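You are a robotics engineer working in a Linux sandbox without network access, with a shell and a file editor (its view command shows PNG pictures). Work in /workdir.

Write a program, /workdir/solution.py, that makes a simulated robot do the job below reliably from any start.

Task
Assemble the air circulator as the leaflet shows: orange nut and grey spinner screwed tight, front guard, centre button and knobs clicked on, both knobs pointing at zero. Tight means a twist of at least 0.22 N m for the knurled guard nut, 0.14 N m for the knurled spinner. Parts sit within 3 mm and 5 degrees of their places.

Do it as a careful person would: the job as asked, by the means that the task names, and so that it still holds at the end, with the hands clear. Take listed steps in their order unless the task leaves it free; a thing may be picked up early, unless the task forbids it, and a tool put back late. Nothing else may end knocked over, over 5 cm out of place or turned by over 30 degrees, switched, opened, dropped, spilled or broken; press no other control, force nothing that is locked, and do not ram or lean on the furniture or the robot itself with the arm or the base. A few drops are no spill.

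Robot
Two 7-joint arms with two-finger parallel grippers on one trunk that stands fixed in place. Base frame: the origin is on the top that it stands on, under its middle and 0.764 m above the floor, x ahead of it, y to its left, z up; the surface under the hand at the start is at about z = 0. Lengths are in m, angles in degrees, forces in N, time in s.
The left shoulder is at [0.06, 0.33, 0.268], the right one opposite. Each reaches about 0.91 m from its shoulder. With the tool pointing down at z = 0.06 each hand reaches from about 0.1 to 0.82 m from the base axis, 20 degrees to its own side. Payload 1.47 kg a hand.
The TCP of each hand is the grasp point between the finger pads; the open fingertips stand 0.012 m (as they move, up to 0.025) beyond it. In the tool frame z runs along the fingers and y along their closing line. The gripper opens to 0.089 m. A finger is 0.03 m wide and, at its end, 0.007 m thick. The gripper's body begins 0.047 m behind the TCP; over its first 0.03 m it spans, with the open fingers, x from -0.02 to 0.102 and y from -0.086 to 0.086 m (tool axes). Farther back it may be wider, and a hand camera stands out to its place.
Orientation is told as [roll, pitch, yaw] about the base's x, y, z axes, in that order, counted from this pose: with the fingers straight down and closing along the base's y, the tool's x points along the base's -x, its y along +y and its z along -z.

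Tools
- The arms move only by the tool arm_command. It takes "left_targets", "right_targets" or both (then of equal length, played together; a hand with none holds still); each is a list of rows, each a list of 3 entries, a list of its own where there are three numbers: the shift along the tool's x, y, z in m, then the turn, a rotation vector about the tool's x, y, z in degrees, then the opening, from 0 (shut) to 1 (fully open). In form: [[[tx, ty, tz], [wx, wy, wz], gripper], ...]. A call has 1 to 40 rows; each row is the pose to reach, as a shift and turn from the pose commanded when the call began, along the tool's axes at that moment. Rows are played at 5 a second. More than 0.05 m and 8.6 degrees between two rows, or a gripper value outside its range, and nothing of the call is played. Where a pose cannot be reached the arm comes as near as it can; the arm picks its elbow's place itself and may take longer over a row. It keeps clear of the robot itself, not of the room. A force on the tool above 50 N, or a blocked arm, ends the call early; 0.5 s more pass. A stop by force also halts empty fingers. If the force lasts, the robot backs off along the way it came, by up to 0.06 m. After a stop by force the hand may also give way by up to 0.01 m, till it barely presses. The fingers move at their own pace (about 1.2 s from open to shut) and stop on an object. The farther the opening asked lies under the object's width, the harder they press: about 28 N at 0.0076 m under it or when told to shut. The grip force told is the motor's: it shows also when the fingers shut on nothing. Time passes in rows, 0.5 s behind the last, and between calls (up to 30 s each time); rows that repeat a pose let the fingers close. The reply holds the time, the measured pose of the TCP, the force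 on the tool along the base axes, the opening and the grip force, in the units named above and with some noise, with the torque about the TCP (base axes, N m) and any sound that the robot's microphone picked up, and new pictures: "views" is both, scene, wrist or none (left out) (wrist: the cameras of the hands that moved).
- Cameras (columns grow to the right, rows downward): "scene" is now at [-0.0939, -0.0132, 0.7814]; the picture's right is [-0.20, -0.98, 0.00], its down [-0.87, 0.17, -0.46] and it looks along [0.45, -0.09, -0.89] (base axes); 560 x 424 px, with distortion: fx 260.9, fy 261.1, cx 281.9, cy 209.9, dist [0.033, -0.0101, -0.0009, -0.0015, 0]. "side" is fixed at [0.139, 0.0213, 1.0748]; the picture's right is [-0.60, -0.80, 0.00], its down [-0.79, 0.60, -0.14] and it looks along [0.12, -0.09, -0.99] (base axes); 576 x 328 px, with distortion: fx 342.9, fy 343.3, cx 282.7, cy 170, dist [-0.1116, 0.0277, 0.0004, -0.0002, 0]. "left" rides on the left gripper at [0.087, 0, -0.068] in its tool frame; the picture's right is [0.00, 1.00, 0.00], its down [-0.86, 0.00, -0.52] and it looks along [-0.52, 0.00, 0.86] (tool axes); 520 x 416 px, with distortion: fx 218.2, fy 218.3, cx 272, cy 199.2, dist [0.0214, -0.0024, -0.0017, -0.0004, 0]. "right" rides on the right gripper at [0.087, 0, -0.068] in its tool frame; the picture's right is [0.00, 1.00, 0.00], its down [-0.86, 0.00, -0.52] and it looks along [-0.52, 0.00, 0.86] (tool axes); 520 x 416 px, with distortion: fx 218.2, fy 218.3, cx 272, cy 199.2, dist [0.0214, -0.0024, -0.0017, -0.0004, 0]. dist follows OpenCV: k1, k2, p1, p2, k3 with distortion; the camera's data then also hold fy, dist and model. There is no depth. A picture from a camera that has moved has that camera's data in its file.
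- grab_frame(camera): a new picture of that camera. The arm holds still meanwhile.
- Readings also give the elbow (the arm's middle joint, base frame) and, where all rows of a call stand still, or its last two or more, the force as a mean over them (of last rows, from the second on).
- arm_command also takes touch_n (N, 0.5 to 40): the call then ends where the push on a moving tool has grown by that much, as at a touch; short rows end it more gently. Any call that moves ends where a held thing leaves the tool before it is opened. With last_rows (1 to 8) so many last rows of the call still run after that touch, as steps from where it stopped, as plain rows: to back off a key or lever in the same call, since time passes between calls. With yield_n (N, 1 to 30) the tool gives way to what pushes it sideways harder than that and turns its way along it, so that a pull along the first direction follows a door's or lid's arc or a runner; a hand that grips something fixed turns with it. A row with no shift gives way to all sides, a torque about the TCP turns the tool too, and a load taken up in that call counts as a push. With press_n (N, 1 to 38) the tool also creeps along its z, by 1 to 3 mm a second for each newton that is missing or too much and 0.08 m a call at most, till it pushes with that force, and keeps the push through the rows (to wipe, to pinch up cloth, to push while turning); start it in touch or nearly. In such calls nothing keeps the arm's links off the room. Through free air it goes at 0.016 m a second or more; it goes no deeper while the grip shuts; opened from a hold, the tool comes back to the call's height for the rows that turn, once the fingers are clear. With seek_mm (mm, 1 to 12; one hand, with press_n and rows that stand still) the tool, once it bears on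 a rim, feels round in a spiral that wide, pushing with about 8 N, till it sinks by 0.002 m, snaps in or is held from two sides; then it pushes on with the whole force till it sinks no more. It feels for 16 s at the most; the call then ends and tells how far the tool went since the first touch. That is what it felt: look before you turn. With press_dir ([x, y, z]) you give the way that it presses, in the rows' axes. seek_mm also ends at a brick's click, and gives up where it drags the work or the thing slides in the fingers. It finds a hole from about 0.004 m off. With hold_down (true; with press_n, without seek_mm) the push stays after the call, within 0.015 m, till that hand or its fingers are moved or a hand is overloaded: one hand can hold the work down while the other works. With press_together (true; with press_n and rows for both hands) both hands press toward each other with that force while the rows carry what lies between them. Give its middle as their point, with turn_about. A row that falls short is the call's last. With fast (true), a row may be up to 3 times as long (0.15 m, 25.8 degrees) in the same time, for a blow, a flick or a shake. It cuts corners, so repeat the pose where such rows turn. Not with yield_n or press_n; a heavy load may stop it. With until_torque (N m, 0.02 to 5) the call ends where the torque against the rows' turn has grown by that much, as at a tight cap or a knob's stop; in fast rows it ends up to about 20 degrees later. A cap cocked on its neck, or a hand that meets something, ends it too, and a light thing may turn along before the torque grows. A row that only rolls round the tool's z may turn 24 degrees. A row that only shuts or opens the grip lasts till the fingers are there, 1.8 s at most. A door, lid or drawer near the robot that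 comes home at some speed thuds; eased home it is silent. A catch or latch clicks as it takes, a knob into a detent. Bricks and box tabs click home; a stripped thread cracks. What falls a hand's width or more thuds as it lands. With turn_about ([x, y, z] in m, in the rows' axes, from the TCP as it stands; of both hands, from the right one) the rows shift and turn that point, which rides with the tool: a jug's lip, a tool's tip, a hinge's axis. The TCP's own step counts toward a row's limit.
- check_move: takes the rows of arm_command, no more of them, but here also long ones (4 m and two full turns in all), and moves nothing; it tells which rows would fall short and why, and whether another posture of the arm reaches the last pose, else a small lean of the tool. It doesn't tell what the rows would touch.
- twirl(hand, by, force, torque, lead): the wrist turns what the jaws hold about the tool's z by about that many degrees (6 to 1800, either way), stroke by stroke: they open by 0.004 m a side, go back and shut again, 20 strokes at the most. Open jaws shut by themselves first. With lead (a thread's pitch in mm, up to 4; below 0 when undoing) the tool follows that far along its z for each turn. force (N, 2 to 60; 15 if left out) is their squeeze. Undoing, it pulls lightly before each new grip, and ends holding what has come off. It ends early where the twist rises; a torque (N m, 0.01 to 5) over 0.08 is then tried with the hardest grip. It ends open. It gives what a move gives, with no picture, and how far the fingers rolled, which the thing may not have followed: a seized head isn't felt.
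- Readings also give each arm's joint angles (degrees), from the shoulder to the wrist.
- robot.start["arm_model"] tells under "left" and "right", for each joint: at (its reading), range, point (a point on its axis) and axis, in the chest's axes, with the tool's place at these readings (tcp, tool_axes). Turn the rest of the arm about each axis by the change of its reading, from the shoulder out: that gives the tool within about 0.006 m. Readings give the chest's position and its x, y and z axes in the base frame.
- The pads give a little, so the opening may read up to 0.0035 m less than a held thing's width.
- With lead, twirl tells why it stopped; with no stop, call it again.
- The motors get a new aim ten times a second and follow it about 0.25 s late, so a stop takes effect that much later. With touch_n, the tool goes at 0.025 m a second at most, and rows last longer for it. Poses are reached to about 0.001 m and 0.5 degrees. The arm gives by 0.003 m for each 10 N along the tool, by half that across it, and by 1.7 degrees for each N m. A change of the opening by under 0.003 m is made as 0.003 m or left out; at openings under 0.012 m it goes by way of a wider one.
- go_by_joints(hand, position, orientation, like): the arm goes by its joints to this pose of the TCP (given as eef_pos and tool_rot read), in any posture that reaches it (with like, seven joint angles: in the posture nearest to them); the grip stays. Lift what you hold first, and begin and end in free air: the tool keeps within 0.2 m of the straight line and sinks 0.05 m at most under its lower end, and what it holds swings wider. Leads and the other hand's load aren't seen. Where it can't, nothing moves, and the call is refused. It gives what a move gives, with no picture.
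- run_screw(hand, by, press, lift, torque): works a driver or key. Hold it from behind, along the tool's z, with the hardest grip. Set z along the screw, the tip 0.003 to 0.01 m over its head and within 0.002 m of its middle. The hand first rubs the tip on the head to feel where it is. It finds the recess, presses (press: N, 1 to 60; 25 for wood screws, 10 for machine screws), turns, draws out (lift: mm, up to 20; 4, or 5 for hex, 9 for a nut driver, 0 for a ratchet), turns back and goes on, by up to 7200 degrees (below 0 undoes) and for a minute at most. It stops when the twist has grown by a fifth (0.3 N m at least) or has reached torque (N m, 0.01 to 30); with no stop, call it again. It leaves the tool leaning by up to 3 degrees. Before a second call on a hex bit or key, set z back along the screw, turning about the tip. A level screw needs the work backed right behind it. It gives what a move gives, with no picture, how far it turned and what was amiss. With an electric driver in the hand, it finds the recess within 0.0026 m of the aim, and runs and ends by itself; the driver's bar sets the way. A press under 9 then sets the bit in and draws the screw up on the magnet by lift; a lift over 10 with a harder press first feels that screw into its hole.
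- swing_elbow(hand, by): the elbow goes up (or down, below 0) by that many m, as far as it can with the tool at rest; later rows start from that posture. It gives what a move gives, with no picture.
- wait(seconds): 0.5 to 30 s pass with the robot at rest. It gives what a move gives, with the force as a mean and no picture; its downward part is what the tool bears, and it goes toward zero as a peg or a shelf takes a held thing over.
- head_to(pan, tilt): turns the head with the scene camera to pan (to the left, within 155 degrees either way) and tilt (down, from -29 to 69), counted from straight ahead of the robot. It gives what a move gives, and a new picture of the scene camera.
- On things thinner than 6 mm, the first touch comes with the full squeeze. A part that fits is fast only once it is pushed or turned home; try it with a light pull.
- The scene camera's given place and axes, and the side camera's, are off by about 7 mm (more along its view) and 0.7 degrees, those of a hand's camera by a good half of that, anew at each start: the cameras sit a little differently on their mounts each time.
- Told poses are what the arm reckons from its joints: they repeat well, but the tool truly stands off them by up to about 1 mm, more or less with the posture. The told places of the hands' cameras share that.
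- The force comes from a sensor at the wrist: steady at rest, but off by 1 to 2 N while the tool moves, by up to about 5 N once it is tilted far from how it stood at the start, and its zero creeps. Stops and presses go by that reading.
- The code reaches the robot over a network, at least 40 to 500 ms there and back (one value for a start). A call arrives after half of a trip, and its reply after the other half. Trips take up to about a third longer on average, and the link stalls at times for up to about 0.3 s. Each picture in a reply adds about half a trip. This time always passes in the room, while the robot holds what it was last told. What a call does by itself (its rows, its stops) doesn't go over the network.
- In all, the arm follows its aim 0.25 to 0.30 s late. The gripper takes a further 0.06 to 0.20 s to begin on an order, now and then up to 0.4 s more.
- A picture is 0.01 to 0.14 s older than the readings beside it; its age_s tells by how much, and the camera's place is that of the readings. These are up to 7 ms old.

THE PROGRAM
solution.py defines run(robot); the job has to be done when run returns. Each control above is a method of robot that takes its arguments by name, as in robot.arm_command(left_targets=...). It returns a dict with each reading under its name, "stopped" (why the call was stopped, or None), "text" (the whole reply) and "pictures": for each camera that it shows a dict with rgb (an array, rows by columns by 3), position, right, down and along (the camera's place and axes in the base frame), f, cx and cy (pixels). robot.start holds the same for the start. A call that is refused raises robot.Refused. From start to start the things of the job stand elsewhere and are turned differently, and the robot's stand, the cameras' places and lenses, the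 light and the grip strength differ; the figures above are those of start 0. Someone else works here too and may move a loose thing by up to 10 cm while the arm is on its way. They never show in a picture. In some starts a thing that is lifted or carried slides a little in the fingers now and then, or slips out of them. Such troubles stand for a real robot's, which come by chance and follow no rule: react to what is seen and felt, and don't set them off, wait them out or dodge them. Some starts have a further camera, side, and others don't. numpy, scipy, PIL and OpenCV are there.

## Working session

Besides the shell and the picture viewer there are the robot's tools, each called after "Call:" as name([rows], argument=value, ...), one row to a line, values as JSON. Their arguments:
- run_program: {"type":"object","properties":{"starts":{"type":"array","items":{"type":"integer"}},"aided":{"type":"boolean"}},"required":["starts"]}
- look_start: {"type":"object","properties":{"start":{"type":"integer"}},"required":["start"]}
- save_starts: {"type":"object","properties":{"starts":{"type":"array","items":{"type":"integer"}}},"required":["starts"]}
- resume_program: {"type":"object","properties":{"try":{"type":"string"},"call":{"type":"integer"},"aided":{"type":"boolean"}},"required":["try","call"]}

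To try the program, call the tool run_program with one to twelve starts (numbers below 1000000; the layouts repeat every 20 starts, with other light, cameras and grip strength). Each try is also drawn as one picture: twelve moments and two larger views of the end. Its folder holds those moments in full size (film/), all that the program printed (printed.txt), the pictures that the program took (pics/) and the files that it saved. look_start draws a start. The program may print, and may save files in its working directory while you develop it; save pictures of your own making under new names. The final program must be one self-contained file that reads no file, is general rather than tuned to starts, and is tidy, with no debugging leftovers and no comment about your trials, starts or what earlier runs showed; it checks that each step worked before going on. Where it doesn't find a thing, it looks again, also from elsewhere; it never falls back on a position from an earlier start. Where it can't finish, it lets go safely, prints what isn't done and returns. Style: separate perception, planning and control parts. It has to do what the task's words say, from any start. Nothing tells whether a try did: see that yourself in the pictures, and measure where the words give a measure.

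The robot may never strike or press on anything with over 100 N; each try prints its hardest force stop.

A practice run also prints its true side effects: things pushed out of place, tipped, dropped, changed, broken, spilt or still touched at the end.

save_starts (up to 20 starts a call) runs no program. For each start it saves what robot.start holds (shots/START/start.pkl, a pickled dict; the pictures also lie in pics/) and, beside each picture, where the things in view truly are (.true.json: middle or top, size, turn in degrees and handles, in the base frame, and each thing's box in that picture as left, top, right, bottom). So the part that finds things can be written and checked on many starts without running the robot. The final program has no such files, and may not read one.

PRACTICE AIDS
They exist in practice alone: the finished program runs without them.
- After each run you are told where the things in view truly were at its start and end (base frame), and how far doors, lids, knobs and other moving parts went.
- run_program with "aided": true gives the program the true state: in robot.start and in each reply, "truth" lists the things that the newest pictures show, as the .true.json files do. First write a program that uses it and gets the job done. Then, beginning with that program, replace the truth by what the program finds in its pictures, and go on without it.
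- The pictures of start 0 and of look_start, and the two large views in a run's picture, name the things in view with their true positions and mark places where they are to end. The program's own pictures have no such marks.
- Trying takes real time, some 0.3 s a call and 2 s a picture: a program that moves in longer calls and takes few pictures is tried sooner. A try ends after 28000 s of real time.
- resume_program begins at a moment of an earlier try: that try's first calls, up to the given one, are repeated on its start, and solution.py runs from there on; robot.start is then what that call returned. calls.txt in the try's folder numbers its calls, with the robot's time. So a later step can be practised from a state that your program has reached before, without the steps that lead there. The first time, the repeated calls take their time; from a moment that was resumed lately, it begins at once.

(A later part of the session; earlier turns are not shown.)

Call:
run_program(starts=[804,805,806,807,808,809,810,811,812,813], aided=false)

```text
start 804: the program ran to its end; ended at 1076 s after 558 calls; force stops 0; side effects: none; picture: runs/077_start804/film.png
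truly, at the start (base frame, m): fan motor stand middle [0.274, 0.084, 0.082], turned -90.0 degrees; rear fan guard middle [0.364, 0.359, 0.032], turned -90.0 degrees; fan rotor middle [0.208, 0.246, 0.022], turned -90.0 degrees; knurled guard nut middle [0.306, -0.041, 0.015], turned -90.0 degrees; knurled spinner middle [0.211, -0.04, 0.019], turned -90.0 degrees; front fan guard middle [0.361, -0.186, 0.038], turned -90.0 degrees; centre button middle [0.206, -0.115, 0.017], turned -90.0 degrees; fan control knob middle [0.209, 0.375, 0.018], turned -90.0 degrees; fan control knob middle [0.206, -0.205, 0.018], turned -90.0 degrees; tape measure middle [0.57, -0.125, 0.033], turned -60.0 degrees; rubber mallet middle [0.31, -0.4, 0.029], turned 6.0 degrees; air circulator leaflet middle [0.583, 0.16, 0.133], turned -90.0 degrees; spray bottle trigger middle [0.617, -0.466, 0.225], turned to -0.0 degrees (shut 0.0, open 20.0); air circulator kit board middle [0.297, 0.084, 0.005], turned -90.0 degrees; sponge middle [0.63, -0.33, 0.016]; spray bottle middle [0.63, -0.5, 0.135], turned -70.0 degrees
truly, at the end (base frame, m): fan motor stand middle [0.276, 0.088, 0.082], turned -88.0 degrees; rear fan guard middle [0.315, 0.089, 0.122], turned -137.0 degrees; fan rotor middle [0.31, 0.087, 0.131], turned -110.0 degrees; knurled guard nut middle [0.314, 0.089, 0.108], turned -74.0 degrees; knurled spinner middle [0.314, 0.089, 0.154], turned -43.0 degrees; front fan guard middle [0.315, 0.089, 0.167], turned -51.0 degrees; centre button middle [0.315, 0.089, 0.195], turned -60.0 degrees; fan control knob middle [0.206, 0.117, 0.046], turned -88.0 degrees; fan control knob middle [0.208, 0.055, 0.046], turned -89.0 degrees; right tool box catch middle [0.288,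 -0.577, 0.132], turned to 0.0 degrees (shut 0.0, open 100.0); tool box lid middle [0.4, -0.687, 0.166], turned to -0.0 degrees (shut 0.0, open 105.0); yellow t-shirt middle [0.026, -0.577, 0.011], its own corners (two of the hem, then the upper outer ends) [[0.136, -0.55, 0.013], [0.135, -0.625, 0.008], [0.056, -0.644, 0.009], [0.056, -0.514, 0.011]], the middle of its top edge [0.138, -0.573, 0.009], 29% lying open; white side panel middle [0.402, 0.807, 0.107], turned -77.0 degrees
truly, parts that move: spray bottle trigger turns from 0 (shut) to 20 (open) degrees: -0 at the start, -0 to -0 on the way, -0 at the end; left tool box catch turns from 0 (shut) to 100 (open) degrees: 0 at the start, 0 to 0 on the way, 0 at the end; right tool box catch turns from 0 (shut) to 100 (open) degrees: 0 at the start, 0 to 0 on the way, 0 at the end; tool box lid turns from 0 (shut) to 105 (open) degrees: -0 at the start, -0 to -0 on the way, -0 at the end
Mishap: the front guard has moved.
The air circulator is assembled.

start 805: the program ran to its end; ended at 1306 s after 702 calls; force stops 0; side effects: none; picture: runs/077_start805/film.png
truly, at the start (base frame, m): fan motor stand middle [0.322, 0.042, 0.082], turned -90.0 degrees; rear fan guard middle [0.412, 0.316, 0.032], turned -90.0 degrees; fan rotor middle [0.256, 0.204, 0.022], turned -90.0 degrees; knurled guard nut middle [0.354, -0.084, 0.015], turned -90.0 degrees; knurled spinner middle [0.259, -0.083, 0.019], turned -90.0 degrees; front fan guard middle [0.408, -0.229, 0.038], turned -90.0 degrees; centre button middle [0.254, -0.158, 0.017], turned -90.0 degrees; fan control knob middle [0.257, 0.332, 0.018], turned -90.0 degrees; fan control knob middle [0.253, -0.248, 0.018],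 turned -90.0 degrees; air circulator leaflet middle [0.637, 0.103, 0.133], turned -91.0 degrees; air circulator kit board middle [0.345, 0.041, 0.005], turned -90.0 degrees; tape measure middle [0.62, -0.175, 0.033], turned -60.0 degrees
truly, at the end (base frame, m): fan motor stand middle [0.321, 0.042, 0.082], turned -91.0 degrees; rear fan guard middle [0.36, 0.042, 0.122], turned -126.0 degrees; fan rotor middle [0.356, 0.039, 0.131], turned -111.0 degrees; knurled guard nut middle [0.36, 0.041, 0.108], turned 8.0 degrees; knurled spinner middle [0.36, 0.041, 0.154], turned -46.0 degrees; front fan guard middle [0.36, 0.042, 0.167], turned -61.0 degrees; centre button middle [0.36, 0.042, 0.195], turned -78.0 degrees; fan control knob middle [0.253, 0.074, 0.046], turned -92.0 degrees; fan control knob middle [0.252, 0.012, 0.046], turned -91.0 degrees; right tool box catch middle [0.338, -0.627, 0.132], turned to 0.0 degrees (shut 0.0, open 100.0); yellow t-shirt middle [0.077, -0.627, 0.011], its own corners (two of the hem, then the upper outer ends) [[0.186, -0.6, 0.013], [0.185, -0.675, 0.008], [0.106, -0.694, 0.009], [0.106, -0.564, 0.011]], the middle of its top edge [0.188, -0.623, 0.009], 29% lying open; tool box lid middle [0.45, -0.737, 0.166], turned to -0.0 degrees (shut 0.0, open 105.0)
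truly, parts that move: spray bottle trigger turns from 0 (shut) to 20 (open) degrees: -0 at the start, -0 to -0 on the way, -0 at the end; right tool box catch turns from 0 (shut) to 100 (open) degrees: 0 at the start, 0 to 0 on the way, 0 at the end; left tool box catch turns from 0 (shut) to 100 (open) degrees: 0 at the start, 0 to 0 on the way, 0 at the end; tool box lid turns from 0 (shut) to 105 (open) degrees: -0 at the start, -0 to -0 on the way, -0 at the end
Mishap: the knob slipped out of the fingers.
Mishap: the knob is not where it was.
Mishap: the centre button slipped out of the fingers.
The air circulator is assembled.

start 806: the program ran to its end; ended at 1178 s after 656 calls; force stops 0; side effects: none; picture: runs/077_start806/film.png
truly, at the start (base frame, m): fan motor stand middle [0.32, -0.07, 0.082], turned -90.0 degrees; rear fan guard middle [0.41, 0.204, 0.032], turned -90.0 degrees; fan rotor middle [0.254, 0.092, 0.022], turned -90.0 degrees; knurled guard nut middle [0.369, -0.211, 0.015], turned 89.0 degrees; knurled spinner middle [0.257, -0.195, 0.019], turned -90.0 degrees; front fan guard middle [0.406, -0.341, 0.038], turned -90.0 degrees; centre button middle [0.251, -0.27, 0.017], turned -90.0 degrees; fan control knob middle [0.255, 0.22, 0.018], turned -90.0 degrees; fan control knob middle [0.251, -0.36, 0.018], turned -90.0 degrees; air circulator leaflet middle [0.638, -0.001, 0.133], turned -87.0 degrees; air circulator kit board middle [0.343, -0.07, 0.005], turned -90.0 degrees; rubber mallet middle [0.36, -0.55, 0.029], turned 6.0 degrees; right tool box catch middle [0.338, -0.727, 0.132], turned to 0.0 degrees (shut 0.0, open 100.0); spray bottle trigger middle [0.667, -0.616, 0.225], turned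 to -0.0 degrees (shut 0.0, open 20.0); tape measure middle [0.62, -0.275, 0.033], turned -60.0 degrees; left tool box catch middle [0.562, -0.727, 0.132], turned to 0.0 degrees (shut 0.0, open 100.0)
truly, at the end (base frame, m): fan motor stand middle [0.317, -0.077, 0.082], turned -85.0 degrees; rear fan guard middle [0.355, -0.073, 0.122], turned -176.0 degrees; fan rotor middle [0.351, -0.076, 0.131], turned -121.0 degrees; knurled guard nut middle [0.355, -0.074, 0.108], turned 178.0 degrees; knurled spinner middle [0.355, -0.074, 0.154], turned 82.0 degrees; front fan guard middle [0.355, -0.073, 0.167], turned -51.0 degrees; centre button middle [0.355, -0.073, 0.195], turned -71.0 degrees; fan control knob middle [0.246, -0.052, 0.046], turned -84.0 degrees; fan control knob middle [0.251, -0.114, 0.046], turned -86.0 degrees; right tool box catch middle [0.338, -0.727, 0.132], turned to 0.0 degrees (shut 0.0, open 100.0); yellow t-shirt middle [0.077, -0.727, 0.011], its own corners (two of the hem, then the upper outer ends) [[0.186, -0.7, 0.013], [0.185, -0.775, 0.008], [0.106, -0.794, 0.009], [0.106, -0.664, 0.011]], the middle of its top edge [0.188, -0.723, 0.009], 29% lying open; tool box lid middle [0.45, -0.837, 0.166], turned to -0.0 degrees (shut 0.0, open 105.0); clear screwdriver middle [0.283, 0.704, 0.006], turned -87.0 degrees
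truly, parts that move: right tool box catch turns from 0 (shut) to 100 (open) degrees: 0 at the start, 0 to 0 on the way, 0 at the end; spray bottle trigger turns from 0 (shut) to 20 (open) degrees: -0 at the start, -0 to -0 on the way, -0 at the end; left tool box catch turns from 0 (shut) to 100 (open) degrees: 0 at the start, 0 to 0 on the way, 0 at the end; tool box lid turns from 0 (shut) to 105 (open) degrees: -0 at the start, -0 to -0 on the way, -0 at the end
The air circulator is assembled.

start 807: the program ran to its end; ended at 1135 s after 546 calls; force stops 0; side effects: none; picture: runs/077_start807/film.png
truly, at the start (base frame, m): fan motor stand middle [0.32, 0.041, 0.082], turned -91.0 degrees; rear fan guard middle [0.413, 0.314, 0.032], turned -91.0 degrees; fan rotor middle [0.256, 0.203, 0.022], turned -91.0 degrees; knurled guard nut middle [0.352, -0.085, 0.015], turned -91.0 degrees; knurled spinner middle [0.257, -0.083, 0.019], turned -91.0 degrees; front fan guard middle [0.404, -0.231, 0.038], turned -91.0 degrees; centre button middle [0.25, -0.158, 0.017], turned -91.0 degrees; fan control knob middle [0.258, 0.332, 0.018], turned -91.0 degrees; fan control knob middle [0.249, -0.248, 0.018], turned -91.0 degrees; air circulator kit board middle [0.344, 0.04, 0.005], turned -91.0 degrees; air circulator leaflet middle [0.634, 0.101, 0.133], turned -91.0 degrees; tape measure middle [0.62, -0.175, 0.033], turned -60.0 degrees; rubber mallet middle [0.36, -0.45, 0.029], turned 6.0 degrees
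truly, at the end (base frame, m): fan motor stand middle [0.319, 0.04, 0.082], turned -91.0 degrees; rear fan guard middle [0.358, 0.041, 0.122], turned -134.0 degrees; fan rotor middle [0.354, 0.037, 0.131], turned -112.0 degrees; knurled guard nut middle [0.357, 0.04, 0.108], turned 26.0 degrees; knurled spinner middle [0.357, 0.04, 0.154], turned -39.0 degrees; front fan guard middle [0.358, 0.041, 0.167], turned -61.0 degrees; centre button middle [0.358, 0.041, 0.195], turned -80.0 degrees; fan control knob middle [0.251, 0.073, 0.046], turned -90.0 degrees; fan control knob middle [0.25, 0.011, 0.046], turned -90.0 degrees; right tool box catch middle [0.338, -0.627, 0.132], turned to 0.0 degrees (shut 0.0, open 100.0); yellow t-shirt middle [0.076, -0.627, 0.011], its own corners (two of the hem, then the upper outer ends) [[0.186, -0.6, 0.013], [0.185, -0.675, 0.008], [0.106, -0.694, 0.009], [0.106, -0.564, 0.011]], the middle of its top edge [0.188, -0.623, 0.009], 29% lying open; tool box lid middle [0.45, -0.737, 0.166], turned to -0.0 degrees (shut 0.0, open 105.0)
truly, parts that move: spray bottle trigger turns from 0 (shut) to 20 (open) degrees: -0 at the start, -0 to -0 on the way, -0 at the end; right tool box catch turns from 0 (shut) to 100 (open) degrees: 0 at the start, 0 to 0 on the way, 0 at the end; left tool box catch turns from 0 (shut) to 100 (open) degrees: 0 at the start, 0 to 0 on the way, 0 at the end; tool box lid turns from 0 (shut) to 105 (open) degrees: -0 at the start, -0 to -0 on the way, -0 at the end
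The air circulator is assembled.

start 808: the program ran to its end; ended at 1042 s after 527 calls; force stops 0; side effects: none; picture: runs/077_start808/film.png
truly, at the start (base frame, m): fan motor stand middle [0.289, -0.077, 0.082], turned -84.0 degrees; rear fan guard middle [0.41, 0.195, 0.032], turned -90.0 degrees; fan rotor middle [0.254, 0.082, 0.022], turned -90.0 degrees; knurled guard nut middle [0.355, -0.205, 0.015], turned -90.0 degrees; knurled spinner middle [0.26, -0.205, 0.019], turned -90.0 degrees; front fan guard middle [0.41, -0.35, 0.038], turned -90.0 degrees; centre button middle [0.255, -0.28, 0.017], turned -90.0 degrees; fan control knob middle [0.255, 0.21, 0.018], turned -90.0 degrees; fan control knob middle [0.255, -0.37, 0.018], turned -90.0 degrees; air circulator kit board middle [0.345, -0.08, 0.005], turned -90.0 degrees; air circulator leaflet middle [0.635, 0.0, 0.133], turned -90.0 degrees; rubber mallet middle [0.36, -0.55, 0.029], turned 6.0 degrees; right tool box catch middle [0.338, -0.727, 0.132], turned to 0.0 degrees (shut 0.0, open 100.0); spray bottle trigger middle [0.667, -0.616, 0.225], turned to -0.0 degrees (shut 0.0, open 20.0); left tool box catch middle [0.562, -0.727, 0.132], turned to 0.0 degrees (shut 0.0, open 100.0); tape measure middle [0.62, -0.275, 0.033], turned -60.0 degrees
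truly, at the end (base frame, m): fan motor stand middle [0.288, -0.079, 0.082], turned -84.0 degrees; rear fan guard middle [0.326, -0.075, 0.122], turned 168.0 degrees; fan rotor middle [0.322, -0.077, 0.131], turned -110.0 degrees; knurled guard nut middle [0.326, -0.075, 0.108], turned -24.0 degrees; knurled spinner middle [0.326, -0.075, 0.154], turned 32.0 degrees; front fan guard middle [0.326, -0.075, 0.167], turned -50.0 degrees; centre button middle [0.326, -0.075, 0.195], turned -61.0 degrees; fan control knob middle [0.223, -0.116, 0.046], turned -84.0 degrees; fan control knob middle [0.216, -0.055, 0.046], turned -84.0 degrees; right tool box catch middle [0.338, -0.727, 0.132], turned to 0.0 degrees (shut 0.0, open 100.0); yellow t-shirt middle [0.076, -0.727, 0.011], its own corners (two of the hem, then the upper outer ends) [[0.186, -0.7, 0.013], [0.185, -0.775, 0.008], [0.106, -0.794, 0.009], [0.105, -0.664, 0.011]], the middle of its top edge [0.188, -0.723, 0.009], 29% lying open; tool box lid middle [0.45, -0.837, 0.166], turned to -0.0 degrees (shut 0.0, open 105.0)
truly, parts that move: right tool box catch turns from 0 (shut) to 100 (open) degrees: 0 at the start, 0 to 0 on the way, 0 at the end; spray bottle trigger turns from 0 (shut) to 20 (open) degrees: -0 at the start, -0 to -0 on the way, -0 at the end; left tool box catch turns from 0 (shut) to 100 (open) degrees: 0 at the start, 0 to 0 on the way, 0 at the end; tool box lid turns from 0 (shut) to 105 (open) degrees: -0 at the start, -0 to -0 on the way, -0 at the end
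The air circulator is assembled.

start 809: the program ran to its end; ended at 1233 s after 594 calls; force stops 0; side effects: none; picture: runs/077_start809/film.png
truly, at the start (base frame, m): fan motor stand middle [0.272, 0.07, 0.082], turned -90.0 degrees; rear fan guard middle [0.36, 0.345, 0.032], turned -90.0 degrees; fan rotor middle [0.204, 0.232, 0.022], turned -90.0 degrees; knurled guard nut middle [0.289, -0.038, 0.015], turned -171.0 degrees; knurled spinner middle [0.21, -0.055, 0.019], turned -90.0 degrees; front fan guard middle [0.36, -0.2, 0.038], turned -90.0 degrees; centre button middle [0.205, -0.13, 0.017], turned -90.0 degrees; fan control knob middle [0.205, 0.36, 0.018], turned -90.0 degrees; fan control knob middle [0.205, -0.22, 0.018], turned -90.0 degrees; air circulator leaflet middle [0.583, 0.148, 0.133], turned -91.0 degrees; air circulator kit board middle [0.295, 0.07, 0.005], turned -90.0 degrees; tape measure middle [0.57, -0.125, 0.033], turned -60.0 degrees; rubber mallet middle [0.31, -0.4, 0.029], turned 6.0 degrees; spray bottle trigger middle [0.617, -0.466, 0.225], turned to -0.0 degrees (shut 0.0, open 20.0)
truly, at the end (base frame, m): fan motor stand middle [0.269, 0.072, 0.082], turned -92.0 degrees; rear fan guard middle [0.308, 0.072, 0.122], turned -141.0 degrees; fan rotor middle [0.304, 0.069, 0.131], turned -121.0 degrees; knurled guard nut middle [0.308, 0.071, 0.108], turned -100.0 degrees; knurled spinner middle [0.308, 0.071, 0.154], turned -49.0 degrees; front fan guard middle [0.308, 0.072, 0.167], turned -45.0 degrees; centre button middle [0.308, 0.072, 0.195], turned -80.0 degrees; fan control knob middle [0.199, 0.044, 0.046], turned -92.0 degrees; fan control knob middle [0.202,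 0.106, 0.046], turned -93.0 degrees; right tool box catch middle [0.288, -0.577, 0.132], turned to 0.0 degrees (shut 0.0, open 100.0); tool box lid middle [0.4, -0.687, 0.166], turned to -0.0 degrees (shut 0.0, open 105.0); yellow t-shirt middle [0.027, -0.577, 0.011], its own corners (two of the hem, then the upper outer ends) [[0.136, -0.55, 0.013], [0.135, -0.625, 0.008], [0.056, -0.644, 0.009], [0.056, -0.514, 0.011]], the middle of its top edge [0.138, -0.573, 0.009], 29% lying open; white side panel middle [0.401, 0.807, 0.107], turned -77.0 degrees
truly, parts that move: spray bottle trigger turns from 0 (shut) to 20 (open) degrees: -0 at the start, -0 to -0 on the way, -0 at the end; right tool box catch turns from 0 (shut) to 100 (open) degrees: 0 at the start, 0 to 0 on the way, 0 at the end; left tool box catch turns from 0 (shut) to 100 (open) degrees: 0 at the start, 0 to 0 on the way, 0 at the end; tool box lid turns from 0 (shut) to 105 (open) degrees: -0 at the start, -0 to -0 on the way, -0 at the end
The air circulator is assembled.

start 810: the program ran to its end; ended at 1002 s after 510 calls; force stops 0; side effects: none; picture: runs/077_start810/film.png
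truly, at the start (base frame, m): fan motor stand middle [0.313, -0.17, 0.082], turned -89.0 degrees; rear fan guard middle [0.399, 0.106, 0.032], turned -89.0 degrees; fan rotor middle [0.244, -0.009, 0.022], turned -89.0 degrees; knurled guard nut middle [0.348, -0.294, 0.015], turned -89.0 degrees; knurled spinner middle [0.253, -0.296, 0.019], turned -89.0 degrees; front fan guard middle [0.405, -0.439, 0.038], turned -89.0 degrees; centre button middle [0.249, -0.371, 0.017], turned -89.0 degrees; fan control knob middle [0.243, 0.119, 0.018], turned -89.0 degrees; fan control knob middle [0.25, -0.461, 0.018], turned -89.0 degrees; rubber mallet middle [0.36, -0.65, 0.029], turned 6.0 degrees; air circulator kit board middle [0.337, -0.17, 0.005], turned -89.0 degrees; air circulator leaflet middle [0.643, -0.058, 0.133], turned -91.0 degrees; right tool box catch middle [0.338, -0.827, 0.132], turned to 0.0 degrees (shut 0.0, open 100.0); tape measure middle [0.62, -0.375, 0.033], turned -60.0 degrees; left tool box catch middle [0.562, -0.827, 0.132], turned to 0.0 degrees (shut 0.0, open 100.0); sponge middle [0.68, -0.58, 0.016]
truly, at the end (base frame, m): fan motor stand middle [0.313, -0.172, 0.082], turned -91.0 degrees; rear fan guard middle [0.352, -0.172, 0.122], turned -81.0 degrees; fan rotor middle [0.347, -0.174, 0.131], turned -120.0 degrees; knurled guard nut middle [0.351, -0.172, 0.108], turned -5.0 degrees; knurled spinner middle [0.351, -0.172, 0.154], turned -90.0 degrees; front fan guard middle [0.352, -0.172, 0.167], turned -39.0 degrees; centre button middle [0.352, -0.172, 0.195], turned -50.0 degrees; fan control knob middle [0.244, -0.14, 0.046], turned -91.0 degrees; fan control knob middle [0.244, -0.202, 0.046], turned -90.0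 degrees; right tool box catch middle [0.338, -0.827, 0.132], turned to 0.0 degrees (shut 0.0, open 100.0); yellow t-shirt middle [0.076, -0.827, 0.011], its own corners (two of the hem, then the upper outer ends) [[0.186, -0.8, 0.013], [0.185, -0.875, 0.008], [0.106, -0.894, 0.009], [0.105, -0.764, 0.011]], the middle of its top edge [0.188, -0.823, 0.009], 29% lying open; white side panel middle [0.414, 0.811, 0.116], turned -80.0 degrees
truly, parts that move: right tool box catch turns from 0 (shut) to 100 (open) degrees: 0 at the start, 0 to 0 on the way, 0 at the end; left tool box catch turns from 0 (shut) to 100 (open) degrees: 0 at the start, 0 to 0 on the way, 0 at the end; tool box lid turns from 0 (shut) to 105 (open) degrees: -0 at the start, -0 to -0 on the way, -0 at the end; spray bottle trigger turns from 0 (shut) to 20 (open) degrees: -0 at the start, -0 to -0 on the way, -0 at the end
The air circulator is assembled.

start 811: the program ran to its end; ended at 1377 s after 681 calls; force stops 0; side effects: none; picture: runs/077_start811/film.png
truly, at the start (base frame, m): fan motor stand middle [0.278, -0.161, 0.082], turned -90.0 degrees; rear fan guard middle [0.367, 0.114, 0.032], turned -90.0 degrees; fan rotor middle [0.211, 0.001, 0.022], turned -90.0 degrees; knurled guard nut middle [0.311, -0.286, 0.015], turned -90.0 degrees; knurled spinner middle [0.216, -0.286, 0.019], turned -90.0 degrees; front fan guard middle [0.366, -0.431, 0.038], turned -90.0 degrees; centre button middle [0.211, -0.361, 0.017], turned -90.0 degrees; fan control knob middle [0.212, 0.129, 0.018], turned -90.0 degrees; fan control knob middle [0.211, -0.451, 0.018], turned -90.0 degrees; rubber mallet middle [0.31, -0.65, 0.029], turned 6.0 degrees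; right tool box catch middle [0.288, -0.827, 0.132], turned to 0.0 degrees (shut 0.0, open 100.0); left tool box catch middle [0.512, -0.827, 0.132], turned to 0.0 degrees (shut 0.0, open 100.0); tape measure middle [0.57, -0.375, 0.033], turned -60.0 degrees; air circulator kit board middle [0.301, -0.161, 0.005], turned -90.0 degrees; air circulator leaflet middle [0.596, -0.079, 0.133], turned -90.0 degrees; sponge middle [0.63, -0.58, 0.016]
truly, at the end (base frame, m): fan motor stand middle [0.275, -0.162, 0.082], turned -92.0 degrees; rear fan guard middle [0.314, -0.163, 0.122], turned -131.0 degrees; fan rotor middle [0.31, -0.165, 0.131], turned -115.0 degrees; knurled guard nut middle [0.314, -0.164, 0.108], turned -24.0 degrees; knurled spinner middle [0.314, -0.164, 0.154], turned 101.0 degrees; front fan guard middle [0.314, -0.163, 0.167], turned -40.0 degrees; centre button middle [0.314, -0.163, 0.195], turned -50.0 degrees; fan control knob middle [0.208, -0.129, 0.046], turned -90.0 degrees; fan control knob middle [0.206, -0.191, 0.046], turned -92.0 degrees; right tool box catch middle [0.288, -0.827, 0.132], turned to 0.0 degrees (shut 0.0, open 100.0); white side panel middle [0.364, 0.811, 0.116], turned -80.0 degrees; white side panel middle [0.402, 0.557, 0.107], turned -77.0 degrees; yellow t-shirt middle [0.026, -0.827, 0.011], its own corners (two of the hem, then the upper outer ends) [[0.136, -0.8, 0.013], [0.135, -0.875, 0.008], [0.056, -0.894, 0.009], [0.055, -0.764, 0.011]], the middle of its top edge [0.138, -0.823, 0.009], 29% lying open
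truly, parts that move: right tool box catch turns from 0 (shut) to 100 (open) degrees: 0 at the start, 0 to 0 on the way, 0 at the end; left tool box catch turns from 0 (shut) to 100 (open) degrees: 0 at the start, 0 to 0 on the way, 0 at the end; tool box lid turns from 0 (shut) to 105 (open) degrees: -0 at the start, -0 to -0 on the way, -0 at the end; spray bottle trigger turns from 0 (shut) to 20 (open) degrees: -0 at the start, -0 to -0 on the way, -0 at the end
Mishap: the knob is not where it was.
Mishap: the rear guard slipped out of the fingers.
Mishap: the rear guard slipped out of the fingers.
The air circulator is assembled.

start 812: the program ran to its end; ended at 1127 s after 529 calls; force stops 0; side effects: none; picture: runs/077_start812/film.png
truly, at the start (base frame, m): fan motor stand middle [0.272, 0.07, 0.082], turned -90.0 degrees; rear fan guard middle [0.36, 0.345, 0.032], turned -90.0 degrees; fan rotor middle [0.204, 0.232, 0.022], turned -90.0 degrees; knurled guard nut middle [0.305, -0.055, 0.015], turned -90.0 degrees; knurled spinner middle [0.21, -0.055, 0.019], turned -90.0 degrees; front fan guard middle [0.36, -0.2, 0.038], turned -90.0 degrees; centre button middle [0.205, -0.13, 0.017], turned -90.0 degrees; fan control knob middle [0.205, 0.36, 0.018], turned -90.0 degrees; fan control knob middle [0.205, -0.22, 0.018], turned -90.0 degrees; air circulator leaflet middle [0.585, 0.15, 0.133], turned -90.0 degrees; air circulator kit board middle [0.295, 0.07, 0.005], turned -90.0 degrees; tape measure middle [0.57, -0.125, 0.033], turned -60.0 degrees; rubber mallet middle [0.31, -0.4, 0.029], turned 6.0 degrees; spray bottle trigger middle [0.617, -0.466, 0.225], turned to -0.0 degrees (shut 0.0, open 20.0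)
truly, at the end (base frame, m): fan motor stand middle [0.271, 0.07, 0.082], turned -90.0 degrees; rear fan guard middle [0.309, 0.069, 0.122], turned -138.0 degrees; fan rotor middle [0.305, 0.069, 0.131], turned -122.0 degrees; knurled guard nut middle [0.309, 0.07, 0.108], turned -84.0 degrees; knurled spinner middle [0.309, 0.07, 0.154], turned -43.0 degrees; front fan guard middle [0.309, 0.069, 0.167], turned -50.0 degrees; centre button middle [0.309, 0.069, 0.195], turned -81.0 degrees; fan control knob middle [0.202, 0.039, 0.046], turned -90.0 degrees; fan control knob middle [0.202, 0.101, 0.046], turned -90.0 degrees; right tool box catch middle [0.288, -0.577, 0.132], turned to 0.0 degrees (shut 0.0, open 100.0); tool box lid middle [0.4, -0.687, 0.166], turned to -0.0 degrees (shut 0.0, open 105.0); yellow t-shirt middle [0.027, -0.577, 0.011], its own corners (two of the hem, then the upper outer ends) [[0.136, -0.55, 0.013], [0.135, -0.625, 0.008], [0.056, -0.644, 0.009], [0.056, -0.514, 0.011]], the middle of its top edge [0.138, -0.573, 0.009], 29% lying open; white side panel middle [0.401, 0.807, 0.107], turned -77.0 degrees
truly, parts that move: spray bottle trigger turns from 0 (shut) to 20 (open) degrees: -0 at the start, -0 to -0 on the way, -0 at the end; left tool box catch turns from 0 (shut) to 100 (open) degrees: 0 at the start, 0 to 0 on the way, 0 at the end; right tool box catch turns from 0 (shut) to 100 (open) degrees: 0 at the start, 0 to 0 on the way, 0 at the end; tool box lid turns from 0 (shut) to 105 (open) degrees: -0 at the start, -0 to -0 on the way, -0 at the end
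Mishap: the knob is not where it was.
Mishap: the knob has moved.
The air circulator is assembled.

start 813: the program ran to its end; ended at 928 s after 479 calls; force stops 0; side effects: none; picture: runs/077_start813/film.png
truly, at the start (base frame, m): fan motor stand middle [0.362, -0.196, 0.082], turned -93.0 degrees; rear fan guard middle [0.408, 0.081, 0.032], turned -90.0 degrees; fan rotor middle [0.252, -0.031, 0.022], turned -90.0 degrees; knurled guard nut middle [0.343, -0.309, 0.015], turned 95.0 degrees; knurled spinner middle [0.256, -0.317, 0.019], turned -90.0 degrees; front fan guard middle [0.405, -0.463, 0.038], turned -90.0 degrees; centre button middle [0.25, -0.392, 0.017], turned -90.0 degrees; fan control knob middle [0.254, 0.098, 0.018], turned -90.0 degrees; fan control knob middle [0.249, -0.482, 0.018], turned -90.0 degrees; rubber mallet middle [0.36, -0.7, 0.029], turned 6.0 degrees; right tool box catch middle [0.338, -0.877, 0.132], turned to 0.0 degrees (shut 0.0, open 100.0); spray bottle trigger middle [0.667, -0.766, 0.225], turned to -0.0 degrees (shut 0.0, open 20.0); tape measure middle [0.62, -0.425, 0.033], turned -60.0 degrees; air circulator kit board middle [0.341, -0.193, 0.005], turned -90.0 degrees; left tool box catch middle [0.562, -0.877, 0.132], turned to 0.0 degrees (shut 0.0, open 100.0); air circulator leaflet middle [0.63, -0.145, 0.133], turned -91.0 degrees
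truly, at the end (base frame, m): fan motor stand middle [0.36, -0.196, 0.082], turned -93.0 degrees; rear fan guard middle [0.398, -0.199, 0.122], turned -91.0 degrees; fan rotor middle [0.394, -0.2, 0.131], turned -131.0 degrees; knurled guard nut middle [0.398, -0.198, 0.108], turned -160.0 degrees; knurled spinner middle [0.398, -0.198, 0.154], turned -90.0 degrees; front fan guard middle [0.398, -0.199, 0.167], turned -51.0 degrees; centre button middle [0.398, -0.199, 0.195], turned -51.0 degrees; fan control knob middle [0.293, -0.162, 0.046], turned -93.0 degrees; fan control knob middle [0.29, -0.224, 0.046], turned -93.0 degrees; white side panel middle [0.414, 0.761, 0.116], turned -80.0 degrees
truly, parts that move: right tool box catch turns from 0 (shut) to 100 (open) degrees: 0 at the start, 0 to 0 on the way, 0 at the end; spray bottle trigger turns from 0 (shut) to 20 (open) degrees: -0 at the start, -0 to -0 on the way, -0 at the end; left tool box catch turns from 0 (shut) to 100 (open) degrees: 0 at the start, 0 to 0 on the way, 0 at the end
The air circulator is assembled.
```

```bash
cd /workdir; cmp solution.py solution_077.py && cmp solution.py runs/077_start805/solution.py && echo "solution.py is the clean build that was just run"
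```

```text
solution.py is the clean build that was just run
```

View /workdir/runs/077_start811/film.png

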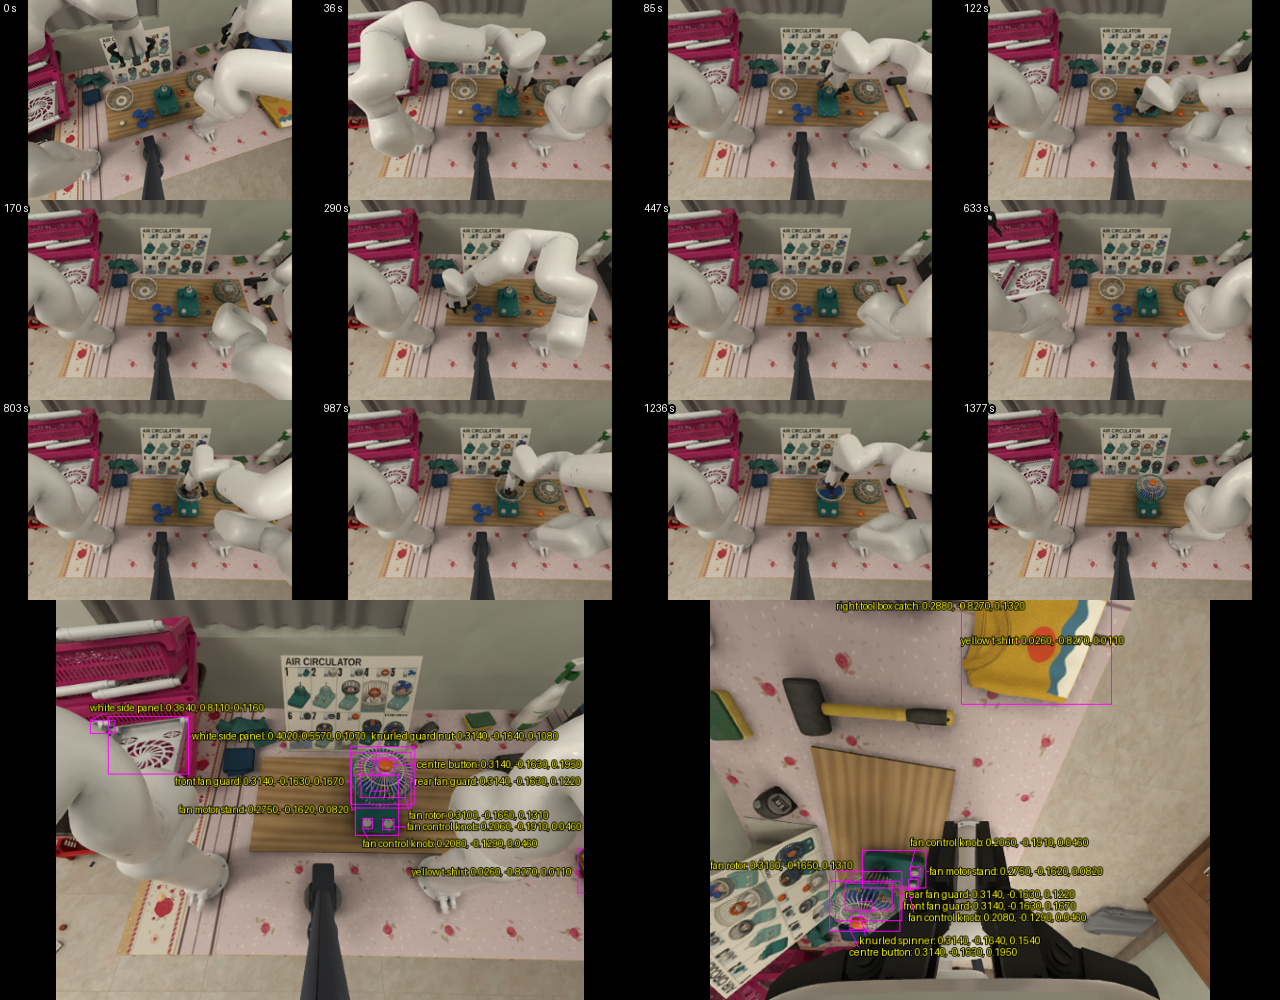

